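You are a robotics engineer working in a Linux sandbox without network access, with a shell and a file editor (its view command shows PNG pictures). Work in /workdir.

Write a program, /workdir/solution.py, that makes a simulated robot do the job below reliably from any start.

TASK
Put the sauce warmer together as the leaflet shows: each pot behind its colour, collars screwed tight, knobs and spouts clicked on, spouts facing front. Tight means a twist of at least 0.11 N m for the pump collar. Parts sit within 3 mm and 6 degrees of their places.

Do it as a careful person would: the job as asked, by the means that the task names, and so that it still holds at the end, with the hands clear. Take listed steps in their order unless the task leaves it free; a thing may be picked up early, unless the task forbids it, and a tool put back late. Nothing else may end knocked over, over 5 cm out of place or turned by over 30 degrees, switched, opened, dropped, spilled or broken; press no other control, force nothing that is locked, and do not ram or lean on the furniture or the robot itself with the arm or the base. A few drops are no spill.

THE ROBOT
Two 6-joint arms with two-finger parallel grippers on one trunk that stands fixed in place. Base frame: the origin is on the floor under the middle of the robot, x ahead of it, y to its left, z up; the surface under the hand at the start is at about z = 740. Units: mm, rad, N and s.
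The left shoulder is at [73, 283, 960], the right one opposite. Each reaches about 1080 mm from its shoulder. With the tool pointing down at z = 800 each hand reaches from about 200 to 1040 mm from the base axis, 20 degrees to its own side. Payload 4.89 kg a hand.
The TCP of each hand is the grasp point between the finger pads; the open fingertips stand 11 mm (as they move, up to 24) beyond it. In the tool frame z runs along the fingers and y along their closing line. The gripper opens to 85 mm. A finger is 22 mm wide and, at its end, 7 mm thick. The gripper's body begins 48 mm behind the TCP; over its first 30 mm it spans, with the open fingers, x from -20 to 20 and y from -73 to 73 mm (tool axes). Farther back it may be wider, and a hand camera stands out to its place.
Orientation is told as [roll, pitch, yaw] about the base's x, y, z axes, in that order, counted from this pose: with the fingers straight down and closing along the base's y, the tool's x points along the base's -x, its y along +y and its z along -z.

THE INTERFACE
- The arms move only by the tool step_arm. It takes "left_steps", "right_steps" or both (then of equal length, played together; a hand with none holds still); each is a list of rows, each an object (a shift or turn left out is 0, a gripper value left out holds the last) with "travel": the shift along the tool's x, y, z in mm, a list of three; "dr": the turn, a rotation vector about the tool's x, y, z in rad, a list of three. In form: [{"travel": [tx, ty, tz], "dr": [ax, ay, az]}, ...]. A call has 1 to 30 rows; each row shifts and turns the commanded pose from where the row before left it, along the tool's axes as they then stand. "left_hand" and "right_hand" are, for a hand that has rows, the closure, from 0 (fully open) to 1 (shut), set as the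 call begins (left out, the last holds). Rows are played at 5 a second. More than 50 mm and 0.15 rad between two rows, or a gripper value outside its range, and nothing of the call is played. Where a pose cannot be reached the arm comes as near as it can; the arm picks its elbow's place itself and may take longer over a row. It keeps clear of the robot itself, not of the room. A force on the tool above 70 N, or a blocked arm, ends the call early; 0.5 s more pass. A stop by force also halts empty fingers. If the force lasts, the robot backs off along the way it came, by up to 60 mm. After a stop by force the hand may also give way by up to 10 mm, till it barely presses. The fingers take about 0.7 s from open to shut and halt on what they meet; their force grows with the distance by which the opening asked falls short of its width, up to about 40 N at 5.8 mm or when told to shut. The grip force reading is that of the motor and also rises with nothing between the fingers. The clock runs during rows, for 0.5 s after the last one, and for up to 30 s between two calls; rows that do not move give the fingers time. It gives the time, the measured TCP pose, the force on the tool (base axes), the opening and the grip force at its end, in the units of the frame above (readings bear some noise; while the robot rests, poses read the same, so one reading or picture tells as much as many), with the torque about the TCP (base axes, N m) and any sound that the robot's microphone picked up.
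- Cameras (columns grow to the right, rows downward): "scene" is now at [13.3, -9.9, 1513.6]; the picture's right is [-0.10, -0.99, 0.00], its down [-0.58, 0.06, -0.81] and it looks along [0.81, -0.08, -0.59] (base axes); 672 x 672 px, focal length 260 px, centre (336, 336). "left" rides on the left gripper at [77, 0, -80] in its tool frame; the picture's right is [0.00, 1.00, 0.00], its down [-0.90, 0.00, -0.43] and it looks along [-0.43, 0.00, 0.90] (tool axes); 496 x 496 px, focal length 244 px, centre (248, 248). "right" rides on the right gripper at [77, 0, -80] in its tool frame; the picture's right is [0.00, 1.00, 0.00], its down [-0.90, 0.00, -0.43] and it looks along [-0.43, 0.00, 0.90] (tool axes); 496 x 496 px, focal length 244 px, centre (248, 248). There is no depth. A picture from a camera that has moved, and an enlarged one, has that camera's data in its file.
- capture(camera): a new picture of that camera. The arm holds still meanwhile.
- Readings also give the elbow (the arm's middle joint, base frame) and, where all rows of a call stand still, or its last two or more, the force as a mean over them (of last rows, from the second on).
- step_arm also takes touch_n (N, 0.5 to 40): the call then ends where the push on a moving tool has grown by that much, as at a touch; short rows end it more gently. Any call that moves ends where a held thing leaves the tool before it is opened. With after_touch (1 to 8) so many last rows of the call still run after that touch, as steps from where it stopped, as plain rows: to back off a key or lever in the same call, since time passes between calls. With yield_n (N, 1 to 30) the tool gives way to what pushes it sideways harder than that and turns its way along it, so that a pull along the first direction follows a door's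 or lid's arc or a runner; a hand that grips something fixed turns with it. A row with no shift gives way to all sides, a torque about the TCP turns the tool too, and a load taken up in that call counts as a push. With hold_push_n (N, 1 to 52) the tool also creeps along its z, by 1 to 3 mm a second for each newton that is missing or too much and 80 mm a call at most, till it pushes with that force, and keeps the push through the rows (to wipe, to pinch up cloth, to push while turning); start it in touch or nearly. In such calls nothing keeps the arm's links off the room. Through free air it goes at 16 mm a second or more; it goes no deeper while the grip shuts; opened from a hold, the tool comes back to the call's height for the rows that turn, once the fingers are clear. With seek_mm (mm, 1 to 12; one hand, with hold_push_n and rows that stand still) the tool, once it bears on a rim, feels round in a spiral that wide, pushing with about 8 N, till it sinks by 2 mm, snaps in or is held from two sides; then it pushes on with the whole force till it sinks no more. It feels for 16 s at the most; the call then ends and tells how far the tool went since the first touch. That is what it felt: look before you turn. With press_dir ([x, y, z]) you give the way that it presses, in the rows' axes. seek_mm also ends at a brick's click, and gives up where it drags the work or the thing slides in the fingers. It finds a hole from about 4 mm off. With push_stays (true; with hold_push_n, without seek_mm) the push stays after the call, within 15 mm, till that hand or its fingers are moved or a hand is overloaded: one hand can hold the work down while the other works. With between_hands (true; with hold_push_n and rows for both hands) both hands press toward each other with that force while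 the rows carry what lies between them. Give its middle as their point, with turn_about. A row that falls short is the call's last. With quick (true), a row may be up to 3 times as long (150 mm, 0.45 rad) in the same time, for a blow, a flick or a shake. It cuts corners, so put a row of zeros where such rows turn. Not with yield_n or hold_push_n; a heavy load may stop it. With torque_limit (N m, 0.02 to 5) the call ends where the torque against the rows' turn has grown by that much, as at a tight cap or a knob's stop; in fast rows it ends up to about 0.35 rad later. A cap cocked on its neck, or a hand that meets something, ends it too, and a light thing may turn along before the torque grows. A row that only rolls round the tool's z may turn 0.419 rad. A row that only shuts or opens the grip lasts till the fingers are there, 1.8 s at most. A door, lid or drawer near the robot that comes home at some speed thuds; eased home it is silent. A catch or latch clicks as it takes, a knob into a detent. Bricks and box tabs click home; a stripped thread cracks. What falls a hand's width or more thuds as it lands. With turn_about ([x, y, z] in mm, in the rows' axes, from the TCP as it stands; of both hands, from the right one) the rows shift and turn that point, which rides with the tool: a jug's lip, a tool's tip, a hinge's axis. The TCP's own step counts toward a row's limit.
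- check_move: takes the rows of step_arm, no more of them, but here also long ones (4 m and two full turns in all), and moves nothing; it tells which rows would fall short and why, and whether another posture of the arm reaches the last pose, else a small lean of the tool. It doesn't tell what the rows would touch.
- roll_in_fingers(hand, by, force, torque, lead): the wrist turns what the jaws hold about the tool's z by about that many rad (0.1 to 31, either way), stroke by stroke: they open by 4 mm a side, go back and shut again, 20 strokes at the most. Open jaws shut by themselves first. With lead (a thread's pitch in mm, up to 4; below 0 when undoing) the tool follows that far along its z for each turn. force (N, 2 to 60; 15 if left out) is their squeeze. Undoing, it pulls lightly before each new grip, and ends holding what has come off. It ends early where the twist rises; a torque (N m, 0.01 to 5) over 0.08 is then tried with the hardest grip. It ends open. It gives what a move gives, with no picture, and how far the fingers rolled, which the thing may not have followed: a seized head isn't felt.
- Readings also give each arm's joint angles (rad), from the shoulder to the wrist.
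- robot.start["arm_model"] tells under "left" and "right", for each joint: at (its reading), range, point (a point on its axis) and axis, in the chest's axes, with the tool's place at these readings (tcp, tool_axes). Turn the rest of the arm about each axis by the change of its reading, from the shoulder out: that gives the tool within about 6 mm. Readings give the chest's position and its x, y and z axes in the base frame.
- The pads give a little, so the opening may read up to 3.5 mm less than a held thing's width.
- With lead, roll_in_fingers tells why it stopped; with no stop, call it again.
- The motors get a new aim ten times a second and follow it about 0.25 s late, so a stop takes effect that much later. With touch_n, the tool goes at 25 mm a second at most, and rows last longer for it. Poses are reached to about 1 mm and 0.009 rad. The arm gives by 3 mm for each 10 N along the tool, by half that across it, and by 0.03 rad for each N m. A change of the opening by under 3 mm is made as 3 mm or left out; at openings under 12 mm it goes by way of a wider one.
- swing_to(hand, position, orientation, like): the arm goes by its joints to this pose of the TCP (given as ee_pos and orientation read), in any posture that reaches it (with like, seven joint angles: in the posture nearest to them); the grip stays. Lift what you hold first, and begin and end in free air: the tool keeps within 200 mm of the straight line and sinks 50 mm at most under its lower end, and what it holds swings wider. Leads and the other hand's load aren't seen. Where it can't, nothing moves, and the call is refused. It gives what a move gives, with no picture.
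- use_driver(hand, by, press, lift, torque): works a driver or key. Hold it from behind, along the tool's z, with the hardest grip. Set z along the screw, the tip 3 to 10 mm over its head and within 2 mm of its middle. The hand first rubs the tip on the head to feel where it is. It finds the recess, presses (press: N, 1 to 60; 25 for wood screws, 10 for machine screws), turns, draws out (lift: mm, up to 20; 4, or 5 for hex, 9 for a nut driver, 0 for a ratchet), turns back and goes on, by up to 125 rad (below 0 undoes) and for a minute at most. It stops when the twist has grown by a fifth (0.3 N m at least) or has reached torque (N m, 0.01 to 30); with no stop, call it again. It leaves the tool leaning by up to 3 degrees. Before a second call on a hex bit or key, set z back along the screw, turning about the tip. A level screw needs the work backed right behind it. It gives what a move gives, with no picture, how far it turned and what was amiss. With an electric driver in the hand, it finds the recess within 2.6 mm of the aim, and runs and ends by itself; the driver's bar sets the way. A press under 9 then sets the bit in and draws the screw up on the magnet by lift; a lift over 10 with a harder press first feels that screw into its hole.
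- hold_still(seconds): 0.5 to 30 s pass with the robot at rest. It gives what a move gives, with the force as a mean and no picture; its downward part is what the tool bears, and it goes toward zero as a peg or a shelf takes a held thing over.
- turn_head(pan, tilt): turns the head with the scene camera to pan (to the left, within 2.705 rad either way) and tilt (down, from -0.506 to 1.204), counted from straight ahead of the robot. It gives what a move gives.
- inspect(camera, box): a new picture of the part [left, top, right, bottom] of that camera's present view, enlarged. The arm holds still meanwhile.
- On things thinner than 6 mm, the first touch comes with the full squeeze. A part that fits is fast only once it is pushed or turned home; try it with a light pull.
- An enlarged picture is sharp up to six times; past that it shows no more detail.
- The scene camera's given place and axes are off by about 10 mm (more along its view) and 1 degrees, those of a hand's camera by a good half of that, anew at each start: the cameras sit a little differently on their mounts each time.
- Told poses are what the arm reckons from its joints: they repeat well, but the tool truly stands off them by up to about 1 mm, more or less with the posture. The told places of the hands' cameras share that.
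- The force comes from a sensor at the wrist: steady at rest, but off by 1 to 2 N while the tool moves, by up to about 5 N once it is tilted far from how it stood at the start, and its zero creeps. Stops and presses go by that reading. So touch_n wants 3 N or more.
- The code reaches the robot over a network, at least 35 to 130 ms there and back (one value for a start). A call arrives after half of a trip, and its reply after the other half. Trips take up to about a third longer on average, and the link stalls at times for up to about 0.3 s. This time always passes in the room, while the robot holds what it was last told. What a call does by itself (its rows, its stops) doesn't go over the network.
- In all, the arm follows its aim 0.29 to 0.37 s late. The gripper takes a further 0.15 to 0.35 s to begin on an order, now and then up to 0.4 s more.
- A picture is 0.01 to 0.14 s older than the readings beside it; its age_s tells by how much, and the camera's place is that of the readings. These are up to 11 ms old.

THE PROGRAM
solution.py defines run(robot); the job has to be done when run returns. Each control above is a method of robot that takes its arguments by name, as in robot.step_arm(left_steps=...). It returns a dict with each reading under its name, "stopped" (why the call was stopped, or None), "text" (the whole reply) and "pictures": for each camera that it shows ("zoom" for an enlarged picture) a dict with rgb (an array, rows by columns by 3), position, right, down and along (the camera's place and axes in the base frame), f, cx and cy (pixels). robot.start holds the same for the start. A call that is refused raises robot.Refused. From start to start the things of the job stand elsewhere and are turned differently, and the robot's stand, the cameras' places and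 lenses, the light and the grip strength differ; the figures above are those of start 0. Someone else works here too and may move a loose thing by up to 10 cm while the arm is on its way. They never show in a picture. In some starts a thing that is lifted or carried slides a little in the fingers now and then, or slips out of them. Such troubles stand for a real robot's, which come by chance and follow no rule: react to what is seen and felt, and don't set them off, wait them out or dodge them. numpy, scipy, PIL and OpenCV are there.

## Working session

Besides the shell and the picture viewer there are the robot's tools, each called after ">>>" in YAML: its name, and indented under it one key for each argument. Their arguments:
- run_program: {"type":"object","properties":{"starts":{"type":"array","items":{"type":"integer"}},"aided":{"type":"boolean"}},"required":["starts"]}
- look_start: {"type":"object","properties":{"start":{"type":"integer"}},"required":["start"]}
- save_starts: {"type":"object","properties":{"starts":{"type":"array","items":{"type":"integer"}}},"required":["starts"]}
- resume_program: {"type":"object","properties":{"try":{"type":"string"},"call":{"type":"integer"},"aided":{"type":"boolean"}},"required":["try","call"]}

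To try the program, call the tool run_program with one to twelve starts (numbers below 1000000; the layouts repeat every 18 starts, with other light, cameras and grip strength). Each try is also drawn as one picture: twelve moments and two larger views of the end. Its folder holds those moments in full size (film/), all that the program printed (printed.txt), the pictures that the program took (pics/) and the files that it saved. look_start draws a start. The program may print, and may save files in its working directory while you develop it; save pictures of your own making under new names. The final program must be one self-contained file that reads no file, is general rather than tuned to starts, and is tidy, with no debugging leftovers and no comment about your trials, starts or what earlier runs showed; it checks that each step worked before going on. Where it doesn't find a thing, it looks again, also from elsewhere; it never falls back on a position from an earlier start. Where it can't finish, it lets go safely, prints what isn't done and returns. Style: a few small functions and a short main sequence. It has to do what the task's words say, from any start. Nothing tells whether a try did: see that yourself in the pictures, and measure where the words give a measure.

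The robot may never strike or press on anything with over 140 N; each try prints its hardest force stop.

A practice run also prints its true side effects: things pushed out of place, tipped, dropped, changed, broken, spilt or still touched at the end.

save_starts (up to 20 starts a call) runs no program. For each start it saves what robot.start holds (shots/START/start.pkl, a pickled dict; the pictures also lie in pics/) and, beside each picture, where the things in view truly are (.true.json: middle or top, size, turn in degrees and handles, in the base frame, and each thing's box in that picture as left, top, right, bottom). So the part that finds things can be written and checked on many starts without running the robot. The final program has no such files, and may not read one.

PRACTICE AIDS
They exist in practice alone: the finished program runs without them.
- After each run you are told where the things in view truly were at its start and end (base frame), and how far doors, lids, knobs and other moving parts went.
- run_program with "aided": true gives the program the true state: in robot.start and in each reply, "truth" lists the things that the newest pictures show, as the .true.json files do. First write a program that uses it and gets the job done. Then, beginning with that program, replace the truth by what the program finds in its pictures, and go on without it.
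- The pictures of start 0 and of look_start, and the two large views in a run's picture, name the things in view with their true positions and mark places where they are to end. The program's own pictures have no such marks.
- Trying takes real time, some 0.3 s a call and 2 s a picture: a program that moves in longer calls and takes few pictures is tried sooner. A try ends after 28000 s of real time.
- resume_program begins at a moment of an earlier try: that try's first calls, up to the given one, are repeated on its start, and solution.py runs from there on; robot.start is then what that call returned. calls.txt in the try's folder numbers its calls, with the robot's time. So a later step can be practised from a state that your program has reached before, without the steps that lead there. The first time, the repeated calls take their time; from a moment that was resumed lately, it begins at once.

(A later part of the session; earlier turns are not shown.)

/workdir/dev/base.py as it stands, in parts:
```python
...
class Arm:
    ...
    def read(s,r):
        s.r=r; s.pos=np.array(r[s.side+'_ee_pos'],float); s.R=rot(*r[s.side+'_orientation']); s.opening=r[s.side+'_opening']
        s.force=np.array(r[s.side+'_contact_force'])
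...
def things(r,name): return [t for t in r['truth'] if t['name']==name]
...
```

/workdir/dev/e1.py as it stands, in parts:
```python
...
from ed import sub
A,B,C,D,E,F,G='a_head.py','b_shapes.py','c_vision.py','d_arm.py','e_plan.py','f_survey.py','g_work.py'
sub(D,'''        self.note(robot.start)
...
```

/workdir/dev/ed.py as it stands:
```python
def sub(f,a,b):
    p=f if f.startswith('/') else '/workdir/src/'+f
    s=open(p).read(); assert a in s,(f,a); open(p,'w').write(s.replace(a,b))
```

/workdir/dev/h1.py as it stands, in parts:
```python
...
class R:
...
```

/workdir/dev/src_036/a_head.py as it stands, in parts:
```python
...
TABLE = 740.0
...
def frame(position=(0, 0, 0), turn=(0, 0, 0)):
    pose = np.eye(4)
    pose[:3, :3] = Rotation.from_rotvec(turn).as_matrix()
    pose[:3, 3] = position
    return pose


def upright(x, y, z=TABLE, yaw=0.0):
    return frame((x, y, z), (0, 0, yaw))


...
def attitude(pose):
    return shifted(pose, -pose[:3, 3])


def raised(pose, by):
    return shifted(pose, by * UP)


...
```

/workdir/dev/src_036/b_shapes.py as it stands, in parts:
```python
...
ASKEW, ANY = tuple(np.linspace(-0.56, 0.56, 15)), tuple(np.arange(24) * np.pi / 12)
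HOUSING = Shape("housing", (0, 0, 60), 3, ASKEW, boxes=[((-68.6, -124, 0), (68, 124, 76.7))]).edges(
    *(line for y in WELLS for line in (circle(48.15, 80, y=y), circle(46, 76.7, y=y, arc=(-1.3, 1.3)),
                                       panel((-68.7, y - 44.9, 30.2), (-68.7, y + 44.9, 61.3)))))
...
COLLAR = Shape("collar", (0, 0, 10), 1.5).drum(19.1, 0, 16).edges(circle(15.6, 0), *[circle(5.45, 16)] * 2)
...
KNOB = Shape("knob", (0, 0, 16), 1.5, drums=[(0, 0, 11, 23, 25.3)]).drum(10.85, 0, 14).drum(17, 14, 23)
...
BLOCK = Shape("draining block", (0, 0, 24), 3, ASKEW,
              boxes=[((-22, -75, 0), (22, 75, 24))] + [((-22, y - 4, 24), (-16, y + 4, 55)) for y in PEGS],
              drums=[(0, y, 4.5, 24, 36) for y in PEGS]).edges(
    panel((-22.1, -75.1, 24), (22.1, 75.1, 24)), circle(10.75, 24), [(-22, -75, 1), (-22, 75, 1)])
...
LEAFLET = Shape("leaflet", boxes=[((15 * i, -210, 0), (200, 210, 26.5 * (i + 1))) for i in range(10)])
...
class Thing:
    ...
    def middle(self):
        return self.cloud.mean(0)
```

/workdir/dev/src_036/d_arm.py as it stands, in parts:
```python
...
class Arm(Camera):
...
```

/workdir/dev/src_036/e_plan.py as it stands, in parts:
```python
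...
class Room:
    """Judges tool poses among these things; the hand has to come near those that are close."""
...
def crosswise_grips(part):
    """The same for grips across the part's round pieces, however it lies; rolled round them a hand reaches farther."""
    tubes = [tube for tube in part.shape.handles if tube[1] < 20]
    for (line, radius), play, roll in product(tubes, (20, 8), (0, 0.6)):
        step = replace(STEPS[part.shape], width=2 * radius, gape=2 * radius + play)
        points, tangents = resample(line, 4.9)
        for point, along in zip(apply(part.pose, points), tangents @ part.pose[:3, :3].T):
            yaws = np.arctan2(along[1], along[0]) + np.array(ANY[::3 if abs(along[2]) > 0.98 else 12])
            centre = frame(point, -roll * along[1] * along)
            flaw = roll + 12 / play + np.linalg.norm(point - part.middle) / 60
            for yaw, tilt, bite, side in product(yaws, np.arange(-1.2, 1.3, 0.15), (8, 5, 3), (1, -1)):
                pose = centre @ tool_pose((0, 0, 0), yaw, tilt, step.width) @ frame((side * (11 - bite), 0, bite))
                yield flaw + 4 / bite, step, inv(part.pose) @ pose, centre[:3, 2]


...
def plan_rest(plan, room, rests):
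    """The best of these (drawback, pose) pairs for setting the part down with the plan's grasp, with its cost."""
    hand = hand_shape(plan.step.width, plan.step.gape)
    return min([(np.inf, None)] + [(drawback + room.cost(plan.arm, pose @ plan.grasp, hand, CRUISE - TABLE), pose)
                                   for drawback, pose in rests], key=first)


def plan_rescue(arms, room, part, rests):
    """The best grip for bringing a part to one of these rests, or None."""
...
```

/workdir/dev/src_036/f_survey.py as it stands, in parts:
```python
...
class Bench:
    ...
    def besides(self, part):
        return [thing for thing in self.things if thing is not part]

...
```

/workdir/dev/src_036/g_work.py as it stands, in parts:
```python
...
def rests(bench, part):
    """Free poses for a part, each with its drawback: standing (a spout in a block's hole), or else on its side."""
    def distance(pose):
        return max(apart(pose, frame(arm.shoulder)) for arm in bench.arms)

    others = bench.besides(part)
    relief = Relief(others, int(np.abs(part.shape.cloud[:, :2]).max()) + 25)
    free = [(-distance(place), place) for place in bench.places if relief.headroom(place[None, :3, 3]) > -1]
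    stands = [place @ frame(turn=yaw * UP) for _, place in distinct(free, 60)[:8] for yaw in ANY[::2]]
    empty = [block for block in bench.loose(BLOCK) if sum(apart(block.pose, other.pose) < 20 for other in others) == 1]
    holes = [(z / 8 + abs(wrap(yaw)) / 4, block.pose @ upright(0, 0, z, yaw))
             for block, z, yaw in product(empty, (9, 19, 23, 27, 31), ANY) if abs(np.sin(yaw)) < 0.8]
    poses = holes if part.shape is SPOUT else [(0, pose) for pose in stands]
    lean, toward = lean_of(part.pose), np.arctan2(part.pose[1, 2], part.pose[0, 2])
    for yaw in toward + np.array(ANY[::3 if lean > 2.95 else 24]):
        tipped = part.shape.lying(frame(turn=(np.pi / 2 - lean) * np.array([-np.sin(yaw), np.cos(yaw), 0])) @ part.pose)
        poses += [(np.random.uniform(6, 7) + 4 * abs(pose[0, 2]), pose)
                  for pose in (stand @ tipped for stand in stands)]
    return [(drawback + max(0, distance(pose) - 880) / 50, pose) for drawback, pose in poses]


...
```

>>> run_program:
  starts: [126,127,128,129,130,131,132,133]

```text
start 126: the program ran to its end; ended at 979 s after 474 calls; force stops 0; side effects: none; picture: runs/036_start126/film.png
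truly, at the start (base frame, mm): sauce warmer housing middle [811.0, 67.0, 780.0], turned -93.0 degrees; brown sauce pot middle [838.0, -174.0, 790.0], turned -8.0 degrees; pump body middle [955.0, 479.0, 801.0], turned -169.0 degrees; pump spring middle [782.0, 273.0, 775.0], turned 81.0 degrees; plunger middle [729.0, 293.0, 786.0], turned -93.0 degrees; orange sauce pot middle [895.0, 273.0, 790.0], turned -92.0 degrees; pump body middle [987.0, -325.0, 801.0], turned -73.0 degrees; pump spring middle [825.0, -324.0, 775.0], turned 171.0 degrees; plunger middle [732.0, -180.0, 786.0], turned -100.0 degrees; pump collar middle [692.0, 165.0, 748.0], turned -90.0 degrees; spout middle [706.0, 346.0, 785.0], turned -93.0 degrees; pump knob middle [628.0, 160.0, 753.0], turned -137.0 degrees; pump collar middle [644.0, 38.0, 748.0], turned -68.0 degrees; spout middle [698.0, -227.0, 785.0], turned -100.0 degrees; pump knob middle [695.0, -46.0, 753.0], turned -79.0 degrees; draining block middle [732.0, -180.0, 768.0], turned -100.0 degrees
truly, at the end (base frame, mm): sauce warmer housing middle [811.0, 67.0, 780.0], turned -93.0 degrees; brown sauce pot middle [816.0, 126.0, 802.0], turned 3.0 degrees; pump body middle [816.0, 125.0, 819.0], turned -94.0 degrees; pump spring middle [816.0, 126.0, 797.0], turned 89.0 degrees; plunger middle [816.0, 126.0, 874.0], turned -108.0 degrees; orange sauce pot middle [808.0, 6.0, 802.0], turned -111.0 degrees; pump body middle [808.0, 5.0, 819.0], turned -94.0 degrees; pump spring middle [808.0, 5.0, 797.0], turned -163.0 degrees; plunger middle [808.0, 6.0, 874.0], turned -94.0 degrees; pump collar middle [808.0, 5.0, 876.0], turned -80.0 degrees; spout middle [757.0, 129.0, 878.0], turned -93.0 degrees; pump knob middle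 [816.0, 126.0, 918.0], turned -123.0 degrees; pump collar middle [816.0, 125.0, 876.0], turned -58.0 degrees; spout middle [749.0, 9.0, 878.0], turned -94.0 degrees; pump knob middle [808.0, 6.0, 918.0], turned -83.0 degrees

start 127: the program ran to its end; ended at 924 s after 455 calls; force stops 0; side effects: none; picture: runs/036_start127/film.png
truly, at the start (base frame, mm): sauce warmer housing middle [867.0, 182.0, 780.0], turned -103.0 degrees; brown sauce pot middle [858.0, -41.0, 790.0], turned -93.0 degrees; pump body middle [778.0, 619.0, 801.0], turned 167.0 degrees; pump spring middle [724.0, 163.0, 775.0], turned 110.0 degrees; plunger middle [757.0, 431.0, 786.0], turned -84.0 degrees; orange sauce pot middle [869.0, 441.0, 790.0], turned -73.0 degrees; pump body middle [867.0, -174.0, 801.0], turned -1.0 degrees; pump spring middle [637.0, 127.0, 775.0], turned 64.0 degrees; plunger middle [736.0, -99.0, 786.0], turned -84.0 degrees; pump collar middle [673.0, 278.0, 748.0], turned 54.0 degrees; spout middle [725.0, 479.0, 785.0], turned -84.0 degrees; pump knob middle [649.0, 366.0, 753.0], turned -113.0 degrees; pump collar middle [641.0, 193.0, 748.0], turned -123.0 degrees; spout middle [716.0, -154.0, 785.0], turned -84.0 degrees; pump knob middle [641.0, -6.0, 753.0], turned -20.0 degrees; draining block middle [757.0, 431.0, 768.0], turned -84.0 degrees
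truly, at the end (base frame, mm): sauce warmer housing middle [867.0, 182.0, 780.0], turned -103.0 degrees; brown sauce pot middle [881.0, 241.0, 802.0], turned -90.0 degrees; pump body middle [882.0, 241.0, 819.0], turned -102.0 degrees; pump spring middle [883.0, 241.0, 797.0], turned 126.0 degrees; plunger middle [882.0, 240.0, 874.0], turned -101.0 degrees; orange sauce pot middle [854.0, 123.0, 802.0], turned -104.0 degrees; pump body middle [854.0, 123.0, 819.0], turned -103.0 degrees; pump spring middle [854.0, 123.0, 797.0], turned 76.0 degrees; plunger middle [854.0, 124.0, 874.0], turned -73.0 degrees; pump collar middle [854.0, 123.0, 876.0], turned 41.0 degrees; spout middle [796.0, 136.0, 878.0], turned -102.0 degrees; pump knob middle [882.0, 240.0, 918.0], turned -126.0 degrees; pump collar middle [882.0, 241.0, 876.0], turned -118.0 degrees; spout middle [824.0, 253.0, 878.0], turned -101.0 degrees; pump knob middle [854.0, 124.0, 918.0], turned -17.0 degrees

start 128: the program ran to its end; ended at 974 s after 467 calls; force stops 0; side effects: none; picture: runs/036_start128/film.png
truly, at the start (base frame, mm): sauce warmer housing middle [808.0, 70.0, 780.0], turned -89.0 degrees; brown sauce pot middle [894.0, -138.0, 790.0], turned -91.0 degrees; pump body middle [890.0, 508.0, 801.0], turned 148.0 degrees; pump spring middle [696.0, 259.0, 775.0], turned 17.0 degrees; plunger middle [775.0, 321.0, 786.0], turned -72.0 degrees; orange sauce pot middle [900.0, 326.0, 790.0], turned -98.0 degrees; pump body middle [968.0, -256.0, 801.0], turned 172.0 degrees; pump spring middle [612.0, -82.0, 775.0], turned -117.0 degrees; plunger middle [746.0, -159.0, 786.0], turned -97.0 degrees; pump collar middle [701.0, 74.0, 748.0], turned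 -93.0 degrees; spout middle [735.0, 363.0, 785.0], turned -72.0 degrees; pump knob middle [633.0, 205.0, 753.0], turned 11.0 degrees; pump collar middle [648.0, 4.0, 748.0], turned -100.0 degrees; spout middle [715.0, -208.0, 785.0], turned -97.0 degrees; pump knob middle [671.0, -63.0, 753.0], turned -119.0 degrees; draining block middle [775.0, 321.0, 768.0], turned -72.0 degrees
truly, at the end (base frame, mm): sauce warmer housing middle [808.0, 70.0, 780.0], turned -89.0 degrees; brown sauce pot middle [808.0, 130.0, 802.0], turned -112.0 degrees; pump body middle [807.0, 131.0, 819.0], turned -89.0 degrees; pump spring middle [808.0, 131.0, 797.0], turned 23.0 degrees; plunger middle [807.0, 130.0, 874.0], turned -88.0 degrees; orange sauce pot middle [809.0, 11.0, 802.0], turned -149.0 degrees; pump body middle [810.0, 11.0, 819.0], turned -89.0 degrees; plunger middle [810.0, 12.0, 874.0], turned -89.0 degrees; pump collar middle [810.0, 11.0, 876.0], turned -122.0 degrees; spout middle [747.0, 130.0, 878.0], turned -89.0 degrees; pump knob middle [807.0, 130.0, 918.0], turned 11.0 degrees; pump collar middle [807.0, 131.0, 876.0], turned -100.0 degrees; spout middle [750.0, 11.0, 878.0], turned -90.0 degrees; pump knob middle [810.0, 12.0, 918.0], turned -119.0 degrees

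start 129: the program ran to its end; ended at 946 s after 459 calls; force stops 0; side effects: none; picture: runs/036_start129/film.png
truly, at the start (base frame, mm): sauce warmer housing middle [861.0, 172.0, 780.0], turned -79.0 degrees; brown sauce pot middle [877.0, -53.0, 790.0], turned 67.0 degrees; pump body middle [907.0, 559.0, 801.0], turned 152.0 degrees; pump spring middle [617.0, 431.0, 775.0], turned -72.0 degrees; plunger middle [794.0, 466.0, 786.0], turned -88.0 degrees; orange sauce pot middle [902.0, 378.0, 790.0], turned -93.0 degrees; pump body middle [746.0, -262.0, 801.0], turned -121.0 degrees; pump spring middle [681.0, -150.0, 775.0], turned 23.0 degrees; plunger middle [756.0, -61.0, 786.0], turned -97.0 degrees; pump collar middle [654.0, 201.0, 748.0], turned -117.0 degrees; spout middle [766.0, 517.0, 785.0], turned -88.0 degrees; pump knob middle [636.0, 262.0, 753.0], turned -80.0 degrees; pump collar middle [633.0, 78.0, 748.0], turned 24.0 degrees; spout middle [724.0, -109.0, 785.0], turned -97.0 degrees; pump knob middle [655.0, 5.0, 753.0], turned -60.0 degrees; draining block middle [756.0, -61.0, 768.0], turned -97.0 degrees
truly, at the end (base frame, mm): sauce warmer housing middle [862.0, 172.0, 780.0], turned -79.0 degrees; brown sauce pot middle [851.0, 231.0, 802.0], turned 77.0 degrees; pump body middle [852.0, 231.0, 819.0], turned -79.0 degrees; pump spring middle [875.0, 111.0, 797.0], turned -84.0 degrees; plunger middle [876.0, 112.0, 874.0], turned -109.0 degrees; orange sauce pot middle [874.0, 112.0, 802.0], turned -38.0 degrees; pump body middle [875.0, 112.0, 819.0], turned -79.0 degrees; pump spring middle [851.0, 231.0, 797.0], turned 99.0 degrees; plunger middle [852.0, 231.0, 874.0], turned -80.0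 degrees; pump collar middle [852.0, 231.0, 876.0], turned -106.0 degrees; spout middle [793.0, 220.0, 878.0], turned -79.0 degrees; pump knob middle [876.0, 112.0, 918.0], turned -83.0 degrees; pump collar middle [875.0, 112.0, 876.0], turned 34.0 degrees; spout middle [817.0, 101.0, 878.0], turned -80.0 degrees; pump knob middle [852.0, 231.0, 918.0], turned -48.0 degrees

start 130: the program ran to its end; ended at 991 s after 478 calls; force stops 0; side effects: none; picture: runs/036_start130/film.png
truly, at the start (base frame, mm): sauce warmer housing middle [804.0, 62.0, 780.0], turned -87.0 degrees; brown sauce pot middle [882.0, -134.0, 790.0], turned -82.0 degrees; pump body middle [844.0, 465.0, 801.0], turned -55.0 degrees; pump spring middle [936.0, 145.0, 775.0], turned -168.0 degrees; plunger middle [731.0, 310.0, 786.0], turned -83.0 degrees; orange sauce pot middle [892.0, 264.0, 790.0], turned -110.0 degrees; pump body middle [886.0, -303.0, 801.0], turned 85.0 degrees; pump spring middle [909.0, -412.0, 775.0], turned 102.0 degrees; plunger middle [783.0, -252.0, 786.0], turned -89.0 degrees; pump collar middle [671.0, 149.0, 748.0], turned -85.0 degrees; spout middle [699.0, 359.0, 785.0], turned -83.0 degrees; pump knob middle [645.0, 211.0, 753.0], turned -74.0 degrees; pump collar middle [658.0, -59.0, 748.0], turned -85.0 degrees; spout middle [758.0, -305.0, 785.0], turned -89.0 degrees; pump knob middle [632.0, 16.0, 753.0], turned 143.0 degrees; draining block middle [731.0, 310.0, 768.0], turned -83.0 degrees
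truly, at the end (base frame, mm): sauce warmer housing middle [805.0, 62.0, 780.0], turned -87.0 degrees; brown sauce pot middle [802.0, 121.0, 802.0], turned -80.0 degrees; pump body middle [803.0, 121.0, 819.0], turned -87.0 degrees; pump spring middle [804.0, 122.0, 797.0], turned -118.0 degrees; plunger middle [804.0, 121.0, 874.0], turned -87.0 degrees; orange sauce pot middle [809.0, 2.0, 802.0], turned -121.0 degrees; pump body middle [809.0, 1.0, 819.0], turned -87.0 degrees; plunger middle [809.0, 2.0, 874.0], turned -87.0 degrees; pump collar middle [809.0, 1.0, 876.0], turned -82.0 degrees; spout middle [744.0, 118.0, 878.0], turned -87.0 degrees; pump knob middle [809.0, 2.0, 918.0], turned -87.0 degrees; pump collar middle [803.0, 121.0, 876.0], turned -82.0 degrees; spout middle [750.0, -2.0, 878.0], turned -87.0 degrees; pump knob middle [804.0, 121.0, 918.0], turned 146.0 degrees

start 131: the program ran to its end; ended at 1028 s after 508 calls; force stops 0; side effects: none; picture: runs/036_start131/film.png
truly, at the start (base frame, mm): sauce warmer housing middle [822.0, 74.0, 780.0], turned -84.0 degrees; brown sauce pot middle [834.0, -163.0, 790.0], turned -82.0 degrees; pump body middle [930.0, 479.0, 801.0], turned 6.0 degrees; pump spring middle [640.0, 46.0, 775.0], turned -142.0 degrees; plunger middle [775.0, 388.0, 786.0], turned -88.0 degrees; orange sauce pot middle [884.0, 344.0, 790.0], turned -80.0 degrees; pump body middle [979.0, -290.0, 801.0], turned -53.0 degrees; pump spring middle [780.0, -274.0, 775.0], turned -154.0 degrees; plunger middle [726.0, -201.0, 786.0], turned -93.0 degrees; pump collar middle [673.0, 102.0, 748.0], turned -100.0 degrees; spout middle [747.0, 439.0, 785.0], turned -88.0 degrees; pump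 knob middle [627.0, 213.0, 753.0], turned -99.0 degrees; pump collar middle [698.0, 18.0, 748.0], turned -79.0 degrees; spout middle [697.0, -251.0, 785.0], turned -93.0 degrees; pump knob middle [692.0, -80.0, 753.0], turned -95.0 degrees; draining block middle [726.0, -201.0, 768.0], turned -93.0 degrees
truly, at the end (base frame, mm): sauce warmer housing middle [822.0, 74.0, 780.0], turned -84.0 degrees; brown sauce pot middle [816.0, 132.0, 802.0], turned -63.0 degrees; pump body middle [830.0, 14.0, 819.0], turned -84.0 degrees; pump spring middle [816.0, 132.0, 797.0], turned -114.0 degrees; plunger middle [817.0, 132.0, 874.0], turned -113.0 degrees; orange sauce pot middle [830.0, 14.0, 802.0], turned -134.0 degrees; pump body middle [817.0, 132.0, 819.0], turned -83.0 degrees; plunger middle [831.0, 14.0, 874.0], turned -69.0 degrees; pump collar middle [830.0, 14.0, 876.0], turned -94.0 degrees; spout middle [758.0, 125.0, 878.0], turned -83.0 degrees; pump knob middle [831.0, 14.0, 918.0], turned -106.0 degrees; pump collar middle [817.0, 132.0, 876.0], turned -88.0 degrees; spout middle [771.0, 7.0, 878.0], turned -83.0 degrees; pump knob middle [817.0, 132.0, 918.0], turned -87.0 degrees

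start 132: the program ran to its end; ended at 1430 s after 683 calls; force stops 0; side effects: none; picture: runs/036_start132/film.png
truly, at the start (base frame, mm): sauce warmer housing middle [864.0, -17.0, 780.0], turned -85.0 degrees; brown sauce pot middle [842.0, -227.0, 790.0], turned -93.0 degrees; pump body middle [940.0, 358.0, 801.0], turned 127.0 degrees; pump spring middle [651.0, 147.0, 775.0], turned -103.0 degrees; plunger middle [765.0, 273.0, 786.0], turned -92.0 degrees; orange sauce pot middle [878.0, 201.0, 790.0], turned -113.0 degrees; pump body middle [932.0, -358.0, 801.0], turned 86.0 degrees; pump spring middle [755.0, 108.0, 775.0], turned 106.0 degrees; plunger middle [749.0, -245.0, 786.0], turned -88.0 degrees; pump collar middle [675.0, 51.0, 748.0], turned 106.0 degrees; spout middle [741.0, 326.0, 785.0], turned -92.0 degrees; pump knob middle [674.0, 201.0, 753.0], turned -115.0 degrees; pump collar middle [724.0, -36.0, 748.0], turned 23.0 degrees; spout middle [725.0, -298.0, 785.0], turned -88.0 degrees; pump knob middle [682.0, -133.0, 753.0], turned -115.0 degrees; draining block middle [765.0, 273.0, 768.0], turned -92.0 degrees
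truly, at the end (base frame, mm): sauce warmer housing middle [864.0, -17.0, 780.0], turned -85.0 degrees; brown sauce pot middle [859.0, 44.0, 802.0], turned -113.0 degrees; pump body middle [859.0, 45.0, 819.0], turned -84.0 degrees; pump spring middle [868.0, -74.0, 797.0], turned -115.0 degrees; plunger middle [859.0, 45.0, 874.0], turned -114.0 degrees; orange sauce pot middle [870.0, -75.0, 802.0], turned -138.0 degrees; pump body middle [870.0, -74.0, 819.0], turned -85.0 degrees; pump spring middle [860.0, 45.0, 797.0], turned 102.0 degrees; plunger middle [869.0, -74.0, 874.0], turned -70.0 degrees; pump collar middle [859.0, 45.0, 876.0], turned 111.0 degrees; spout middle [800.0, 39.0, 878.0], turned -84.0 degrees; pump knob middle [869.0, -74.0, 918.0], turned 93.0 degrees; pump collar middle [870.0, -74.0, 876.0], turned 13.0 degrees; spout middle [810.0, -80.0, 878.0], turned -85.0 degrees; pump knob middle [859.0, 46.0, 918.0], turned -94.0 degrees
Trouble with the right knob: the fingers do not hold the knob.
Trouble with the right knob: there is no place for the knob.
Trouble with the right knob: the fingers do not hold the knob.
Trouble with the right knob: there is no place for the knob.

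start 133: the program ran to its end; ended at 985 s after 483 calls; force stops 0; side effects: none; picture: runs/036_start133/film.png
truly, at the start (base frame, mm): sauce warmer housing middle [819.0, 52.0, 780.0], turned -92.0 degrees; brown sauce pot middle [934.0, -207.0, 790.0], turned -94.0 degrees; pump body middle [677.0, 450.0, 801.0], turned 178.0 degrees; pump spring middle [663.0, 325.0, 775.0], turned -98.0 degrees; plunger middle [778.0, 310.0, 786.0], turned -82.0 degrees; orange sauce pot middle [903.0, 293.0, 790.0], turned -91.0 degrees; pump body middle [879.0, -402.0, 801.0], turned -124.0 degrees; pump spring middle [870.0, -125.0, 775.0], turned -68.0 degrees; plunger middle [777.0, -240.0, 786.0], turned -78.0 degrees; pump collar middle [683.0, 183.0, 748.0], turned 124.0 degrees; spout middle [746.0, 358.0, 785.0], turned -82.0 degrees; pump knob middle [690.0, 274.0, 753.0], turned -69.0 degrees; pump collar middle [692.0, 27.0, 748.0], turned -18.0 degrees; spout middle [762.0, -296.0, 785.0], turned -78.0 degrees; pump knob middle [670.0, -141.0, 753.0], turned 179.0 degrees; draining block middle [778.0, 310.0, 768.0], turned -82.0 degrees
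truly, at the end (base frame, mm): sauce warmer housing middle [819.0, 52.0, 780.0], turned -92.0 degrees; brown sauce pot middle [822.0, 112.0, 802.0], turned -113.0 degrees; pump body middle [823.0, 112.0, 819.0], turned -92.0 degrees; pump spring middle [823.0, 112.0, 797.0], turned -76.0 degrees; plunger middle [824.0, 112.0, 874.0], turned -77.0 degrees; orange sauce pot middle [818.0, -8.0, 802.0], turned -110.0 degrees; pump body middle [819.0, -8.0, 819.0], turned -93.0 degrees; plunger middle [819.0, -8.0, 874.0], turned -63.0 degrees; pump collar middle [823.0, 112.0, 876.0], turned 121.0 degrees; spout middle [764.0, 114.0, 878.0], turned -92.0 degrees; pump knob middle [824.0, 112.0, 918.0], turned -71.0 degrees; pump collar middle [819.0, -8.0, 876.0], turned -20.0 degrees; spout middle [759.0, -5.0, 878.0], turned -93.0 degrees; pump knob middle [819.0, -8.0, 918.0], turned 176.0 degrees
```

```bash
cd /workdir; cat /tmp/tl.py /tmp/mo.py; ls runs/036_start132 runs/036_start132/film; cat runs/036_start132/printed.txt; sed -n 300,304p runs/036_start126/calls.txt | cut -c1-400
```

```text
import sys,glob,json
run,a,b=sys.argv[1],float(sys.argv[2]),float(sys.argv[3])
L=[l.split() for l in open(f'/workdir/runs/{run}/calls.txt') if l[0].isdigit()]
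T=[(int(l[0]),float(l[1]),l[3]) for l in L]
fs=iter(sorted(glob.glob(f'/workdir/runs/{run}/pics/*_zoom.json'),key=lambda f:int(f.split('/')[-1].split('_')[0])))
s=''
for p,q in zip([(0,0,'')]+T,T):
    if q[2]=='inspect':
        f=next(fs); x=json.load(open(f))['position']; n=f.split('/')[-1].split('_')[0]
        t=f"\nc{q[0]} t{q[1]:.0f} #{n}({x[0]:.0f},{x[1]:.0f},{x[2]:.0f}) " if x[0]>100 else f"h{n} "
    else: t=f"{q[1]-p[1]:.1f} "
    if a<q[1]<b: s+=t
print(run,s)
import sys
from PIL import Image, ImageDraw
run=sys.argv[1]; ns=sys.argv[2:]; S=330; C=5; M=Image.new('RGB',(C*S,-(-len(ns)//C)*S))
for i,n in enumerate(ns):
    im=Image.open(f'/workdir/runs/{run}/pics/{n}_zoom.png').resize((S,S)); ImageDraw.Draw(im).text((4,4),n,fill='yellow'); M.paste(im,(i%C*S,i//C*S))
M.save(f'/workdir/dev/m_{run[-3:]}.png')
runs/036_start132:
calls.txt
film
film.png
pics
printed.txt
solution.py

runs/036_start132/film:
00_0s.png
01_40s.png
02_113s.png
03_161s.png
04_233s.png
05_325s.png
06_509s.png
07_702s.png
08_875s.png
09_1024s.png
10_1271s.png
11_1430s.png
Trouble with the right knob: the fingers do not hold the knob.
Trouble with the right knob: there is no place for the knob.
Trouble with the right knob: the fingers do not hold the knob.
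Trouble with the right knob: there is no place for the knob.
300 622.2 s step_arm
301 623.1 s step_arm
302 624.6 s step_arm
303 626.2 s step_arm
304 627.9 s step_arm
```

View /workdir/runs/036_start132/film.png

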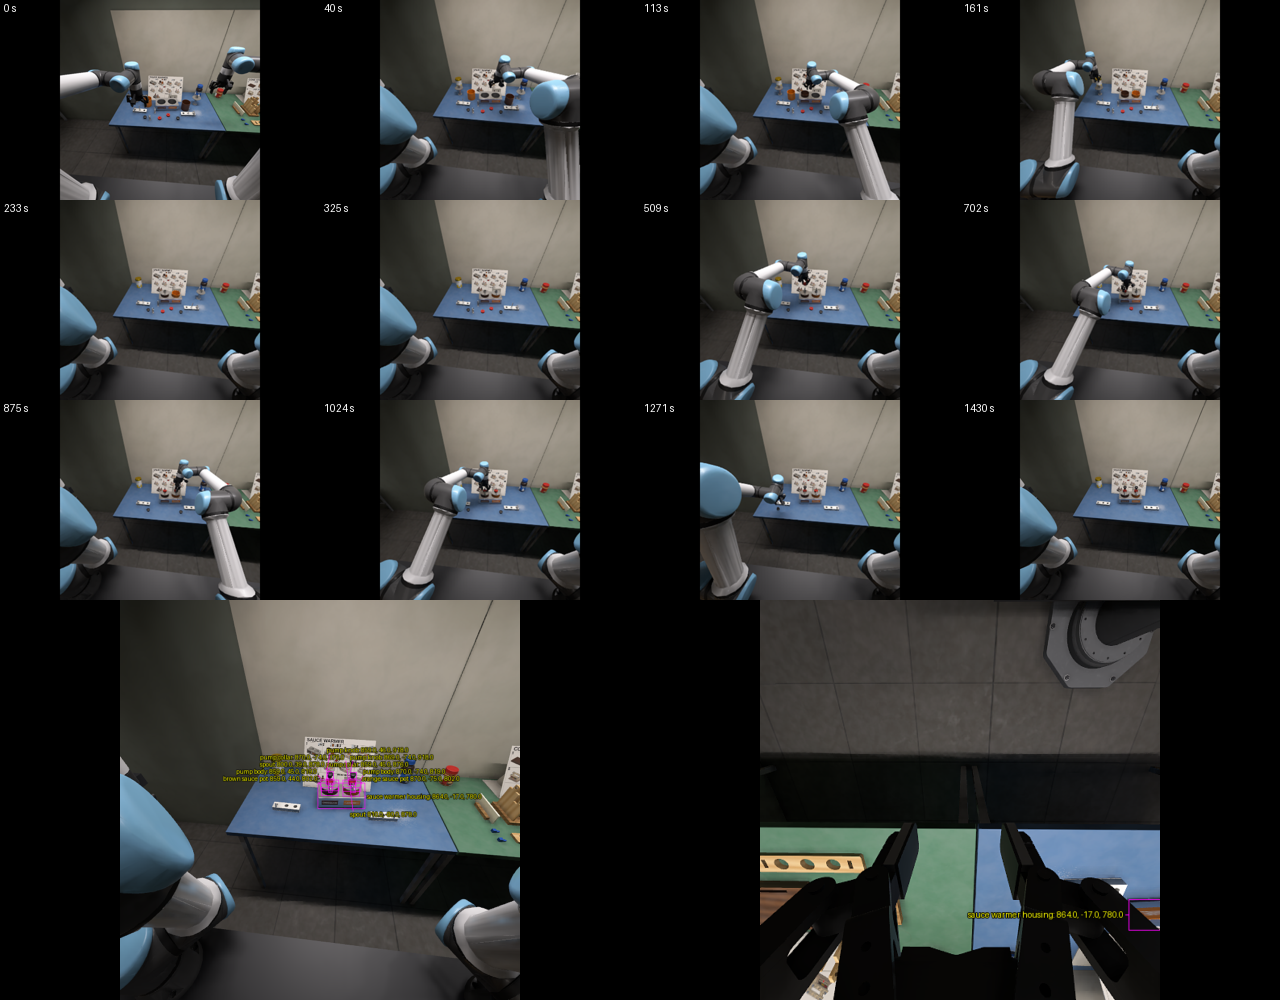

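```bash
cd /workdir; python3 /tmp/tl.py 036_start132 930 1430 | cut -c1-220; python3 - <<'EOF'
import glob
from PIL import Image, ImageDraw
S=400; M=Image.new('RGB',(4*S,2*S))
for i,s in enumerate(range(126,134)):
    f=sorted(glob.glob(f'/workdir/runs/036_start{s}/pics/*_zoom.png'),key=lambda f:int(f.split('/')[-1].split('_')[0]))[-1]
    im=Image.open(f).convert('RGB').rotate(180).resize((S,S)); ImageDraw.Draw(im).text((4,4),str(s),fill='yellow'); M.paste(im,(i%4*S,i//4*S))
M.save('/workdir/dev/m.png')
EOF
```

```text
036_start132 1.5 1.6 1.0 4.0 
c441 t938 #491(795,-125,1010) 4.3 2.2 1.4 3.1 1.4 1.5 1.8 
c449 t953 #499(766,-116,1026) 1.8 2.0 
c452 t957 #502(786,-109,1009) 4.1 2.2 1.0 1.4 1.5 1.8 
c459 t969 #509(766,-115,1027) 2.4 5.6 4.6 
c463 t982 #514(692,330,982) 1.6 
c465 t984 #516(691,328,921) 1.3 2.9 1.6 1.5 3.9 
c471 t995 #522(747,56,1035) 
c472 t995 #523(747,56,1035) 1.7 1.1 2.4 4.0 1.2 1.3 1.8 
c480 t1009 #531(749,38,1043) 2.4 
c482 t1011 #533(750,82,1082) 1.5 2.2 
c485 t1015 #536(778,82,1009) 4.3 2.3 0.9 1.6 1.5 2.0 
c492 t1028 #544(749,81,1081) 1.6 5.5 4.6 
c496 t1040 #548(673,-299,982) 1.6 
c498 t1041 #550(673,-298,923) 1.3 2.9 1.6 1.6 3.5 
c504 t1052 #556(761,-102,1037) 
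c505 t1053 #557(761,-102,1037) 1.7 1.1 2.4 4.2 1.2 1.3 1.8 
c513 t1066 #565(758,-84,1043) 2.3 
c515 t1069 #567(760,-112,1072) 2.5 5.6 6.3 
c519 t1083 #572(612,-62,924) 1.7 
c521 t1085 #574(613,-62,862) 1.2 3.4 2.0 1.6 4.0 
c527 t1097 #580(768,88,1043) 
c528 t1098 #581(768,88,1043) 1.6 1.1 2.4 3.4 1.8 1.7 1.8 
c536 t1111 #589(769,88,1050) 2.3 
c538 t1114 #591(751,81,1082) 1.7 5.6 6.4 
c542 t1128 #595(604,131,922) 1.6 
c544 t1129 #597(605,131,863) 1.3 3.4 2.2 1.5 1.3 1.5 1.8 6.4 h607 h608 h609 h610 h611 h612 h613 h614 h615 h616 h617 4.6 
c565 t1155 #619(627,348,952) 3.4 
c567 t1159 #621(592,234,984) 3.4 
c569 t1162 #623(544,122,952) 9.7 
c571 t1172 #625(648,375,951) 3.4 
c573 t1175 #627(621,258,984) 3.5 
c575 t1179 #629(578,143,952) 16.2 6.6 
c578 t1202 #633(687,258,968) 1.6 
c580 t1203 #635(685,259,907) 1.3 2.5 1.4 1.6 1.5 6.8 1.4 h643 h644 h645 h646 h647 h648 h649 h650 h651 h652 h653 3.1 
c600 t1225 #655(258,662,955) 3.4 
c602 t1228 #657(321,559,984) 3.4 
c604 t1232 #659(370,448,955) 9.9 
c606 t1242 #661(603,444,955) 3.4 
c608 t1245 #663(586,324,984) 3.3 
c610 t1249 #665(556,206,955) 22.3 5.3 
c613 t1276 #669(624,416,853) 1.7 
c615 t1278 #671(626,417,793) 1.2 2.8 1.4 1.5 1.9 5.8 h678 h679 h680 5.7 
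c626 t1299 #682(690,118,919) 1.6 1.9 1.4 1.3 6.8 1.6 
c633 t1314 #689(661,251,953) 3.4 
c635 t1317 #691(611,142,984) 3.4 
c637 t1320 #693(549,36,954) 12.2 4.9 6.0 
c641 t1344 #698(690,-18,913) 1.7 
c643 t1346 #700(691,-19,853) 1.2 3.9 2.3 1.5 5.8 
c649 t1360 #706(665,53,914) 1.6 1.9 1.3 1.6 6.9 1.6 
c656 t1375 #713(549,51,952) 3.3 
c658 t1379 #715(621,-42,975) 3.4 
c660 t1382 #717(682,-141,952) 7.8 3.2 
c663 t1393 #720(612,-52,924) 1.6 
c665 t1395 #722(611,-50,863) 1.3 3.3 2.3 1.5 3.8 
c671 t1407 #728(776,-110,1043) 
c672 t1408 #729(776,-110,1043) 1.5 1.2 2.4 3.3 1.8 1.8 1.7 
c680 t1421 #738(777,-108,1052) 2.3 
c682 t1424 #740(760,-111,1071) 5.8 
```

View /workdir/dev/m.png

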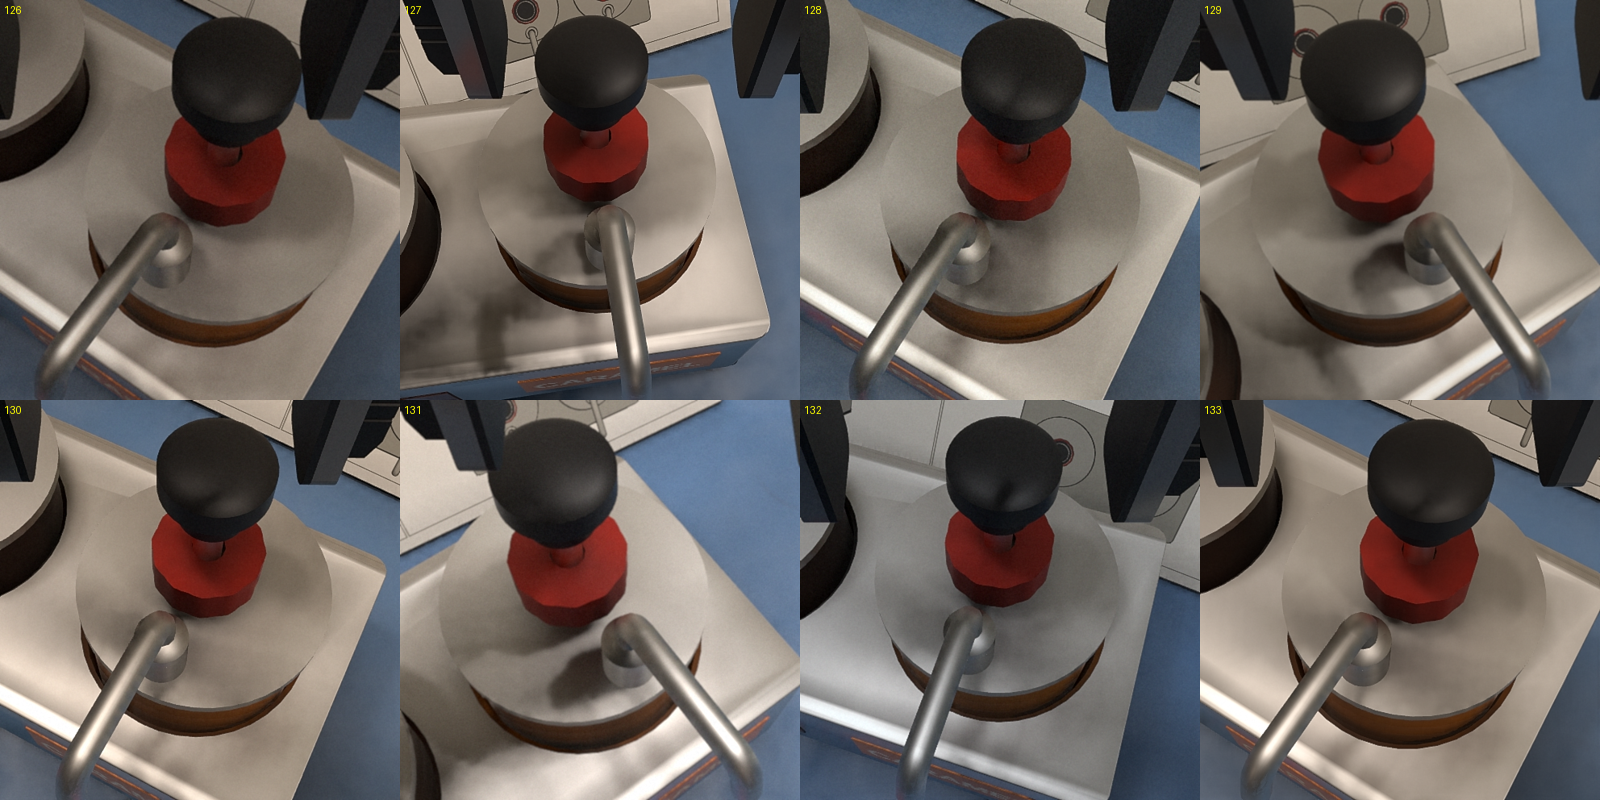

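```bash
cd /workdir; python3 /tmp/mo.py 036_start132 597 621 627 635 663 671 682 691 700 706
```

```text
(no output)
```

View /workdir/dev/m_132.png

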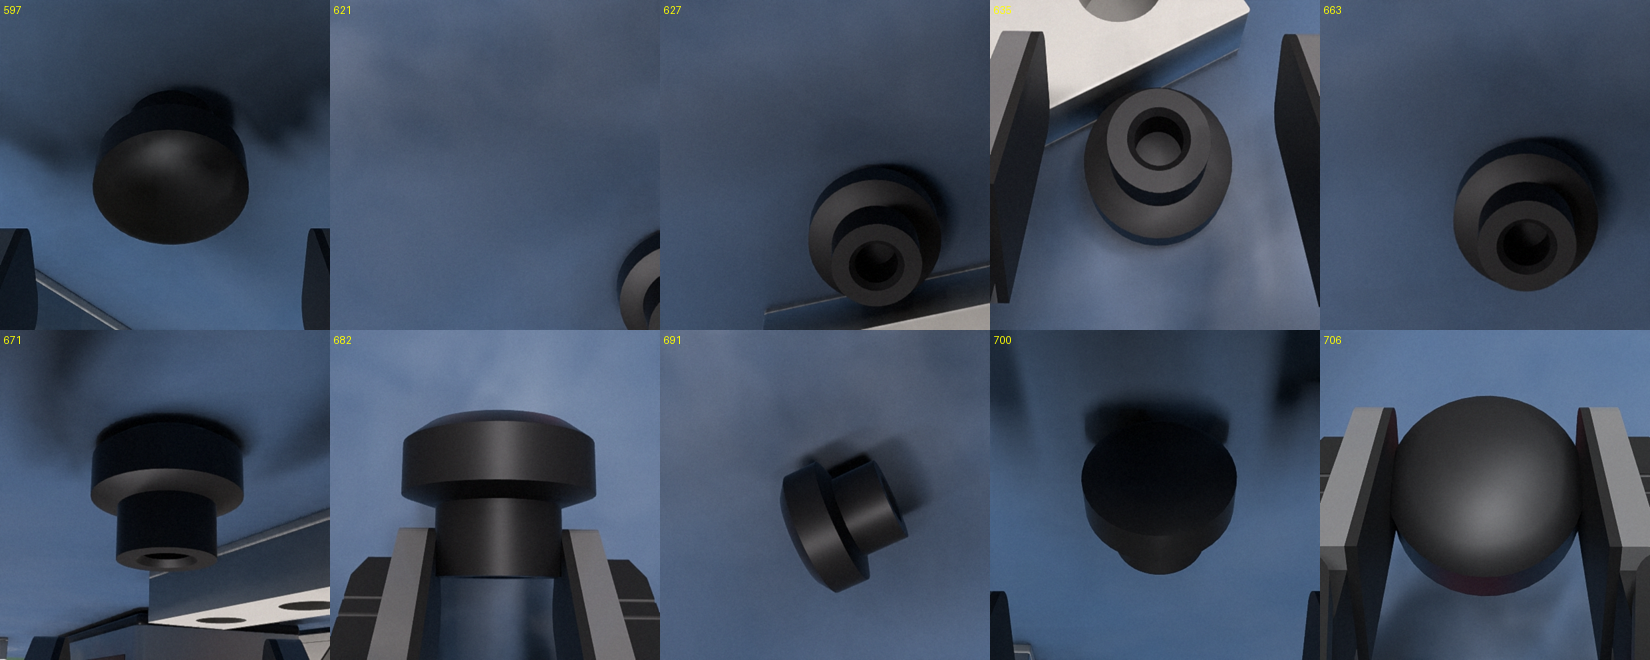

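```bash
cd /workdir; cat > dev/i13.py <<'EOF'
exec(open('/workdir/dev/h1.py').read())
rng=np.random.default_rng(1)
U=lambda s,x,y,z=TABLE,yaw=0: Thing(s,upright(x,y,z,np.radians(yaw)))
for shape,h in ((KNOB,25.3),(COLLAR,16),(KNOB,25.3)):
    b=Bench.__new__(Bench); b.arms=[Arm(R(),'left'),Arm(R(),'right')]; b.lost=[]; b.wells=[]
    b.things=[U(HOUSING,864,-17),U(BLOCK,765,273),U(BLOCK,749,-245),U(LEAFLET,1024,-17)]
    mid=[t.middle[:2]+(25,0) for t in b.things[:3]]+[np.array(p) for p in ((867,-227),(965,358),(676,147),(903,201),(700,51),(699,201),(749,-36),(707,-133))]
    b.places=[upright(*(a+c)/2) for a,c in combinations_with_replacement(mid,2)]
    base=frame((rng.uniform(650,720),rng.uniform(200,400),TABLE+h),(np.pi,0,0))
    noisy=lambda: frame(base[:3,3],np.r_[rng.normal(0,0.01,2),0])@attitude(base)
    part=Thing(shape,noisy()); b.things.append(part); room=Room(b.besides(part),()); t0=time.time()
    plan=plan_rescue(b.arms,room,part,rests(b,part)); ok=0
    for i in range(12):
        part.pose=raised(noisy(),30); ok+=plan_rest(plan,room,rests(b,part))[1] is not None
    print(shape.name,'places found after a new look:',ok,'of 12',f'{time.time()-t0:.0f}s')
EOF
OMP_NUM_THREADS=1 python3 dev/i13.py
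cat > /tmp/e5.py <<'EOF'
exec(open('/workdir/dev/ed.py').read())
sub('e_plan.py','''yaws = np.arctan2(along[1], along[0]) + np.array(ANY[::3 if abs(along[2]) > 0.98 else 12])''','''yaws = ANY[::3] if abs(along[2]) > 0.98 else np.arctan2(along[1], along[0]) + np.array([0, np.pi])''')
sub('g_work.py','''for yaw in toward + np.array(ANY[::3 if lean > 2.95 else 24]):''','''for yaw in ANY[::3] if lean > 2.95 else [toward]:''')
EOF
python3 /tmp/e5.py; echo after; OMP_NUM_THREADS=1 python3 dev/i13.py
```

```text
knob places found after a new look: 0 of 12 16s
collar places found after a new look: 7 of 12 11s
knob places found after a new look: 0 of 12 15s
after
knob places found after a new look: 12 of 12 17s
collar places found after a new look: 12 of 12 11s
knob places found after a new look: 12 of 12 14s
```

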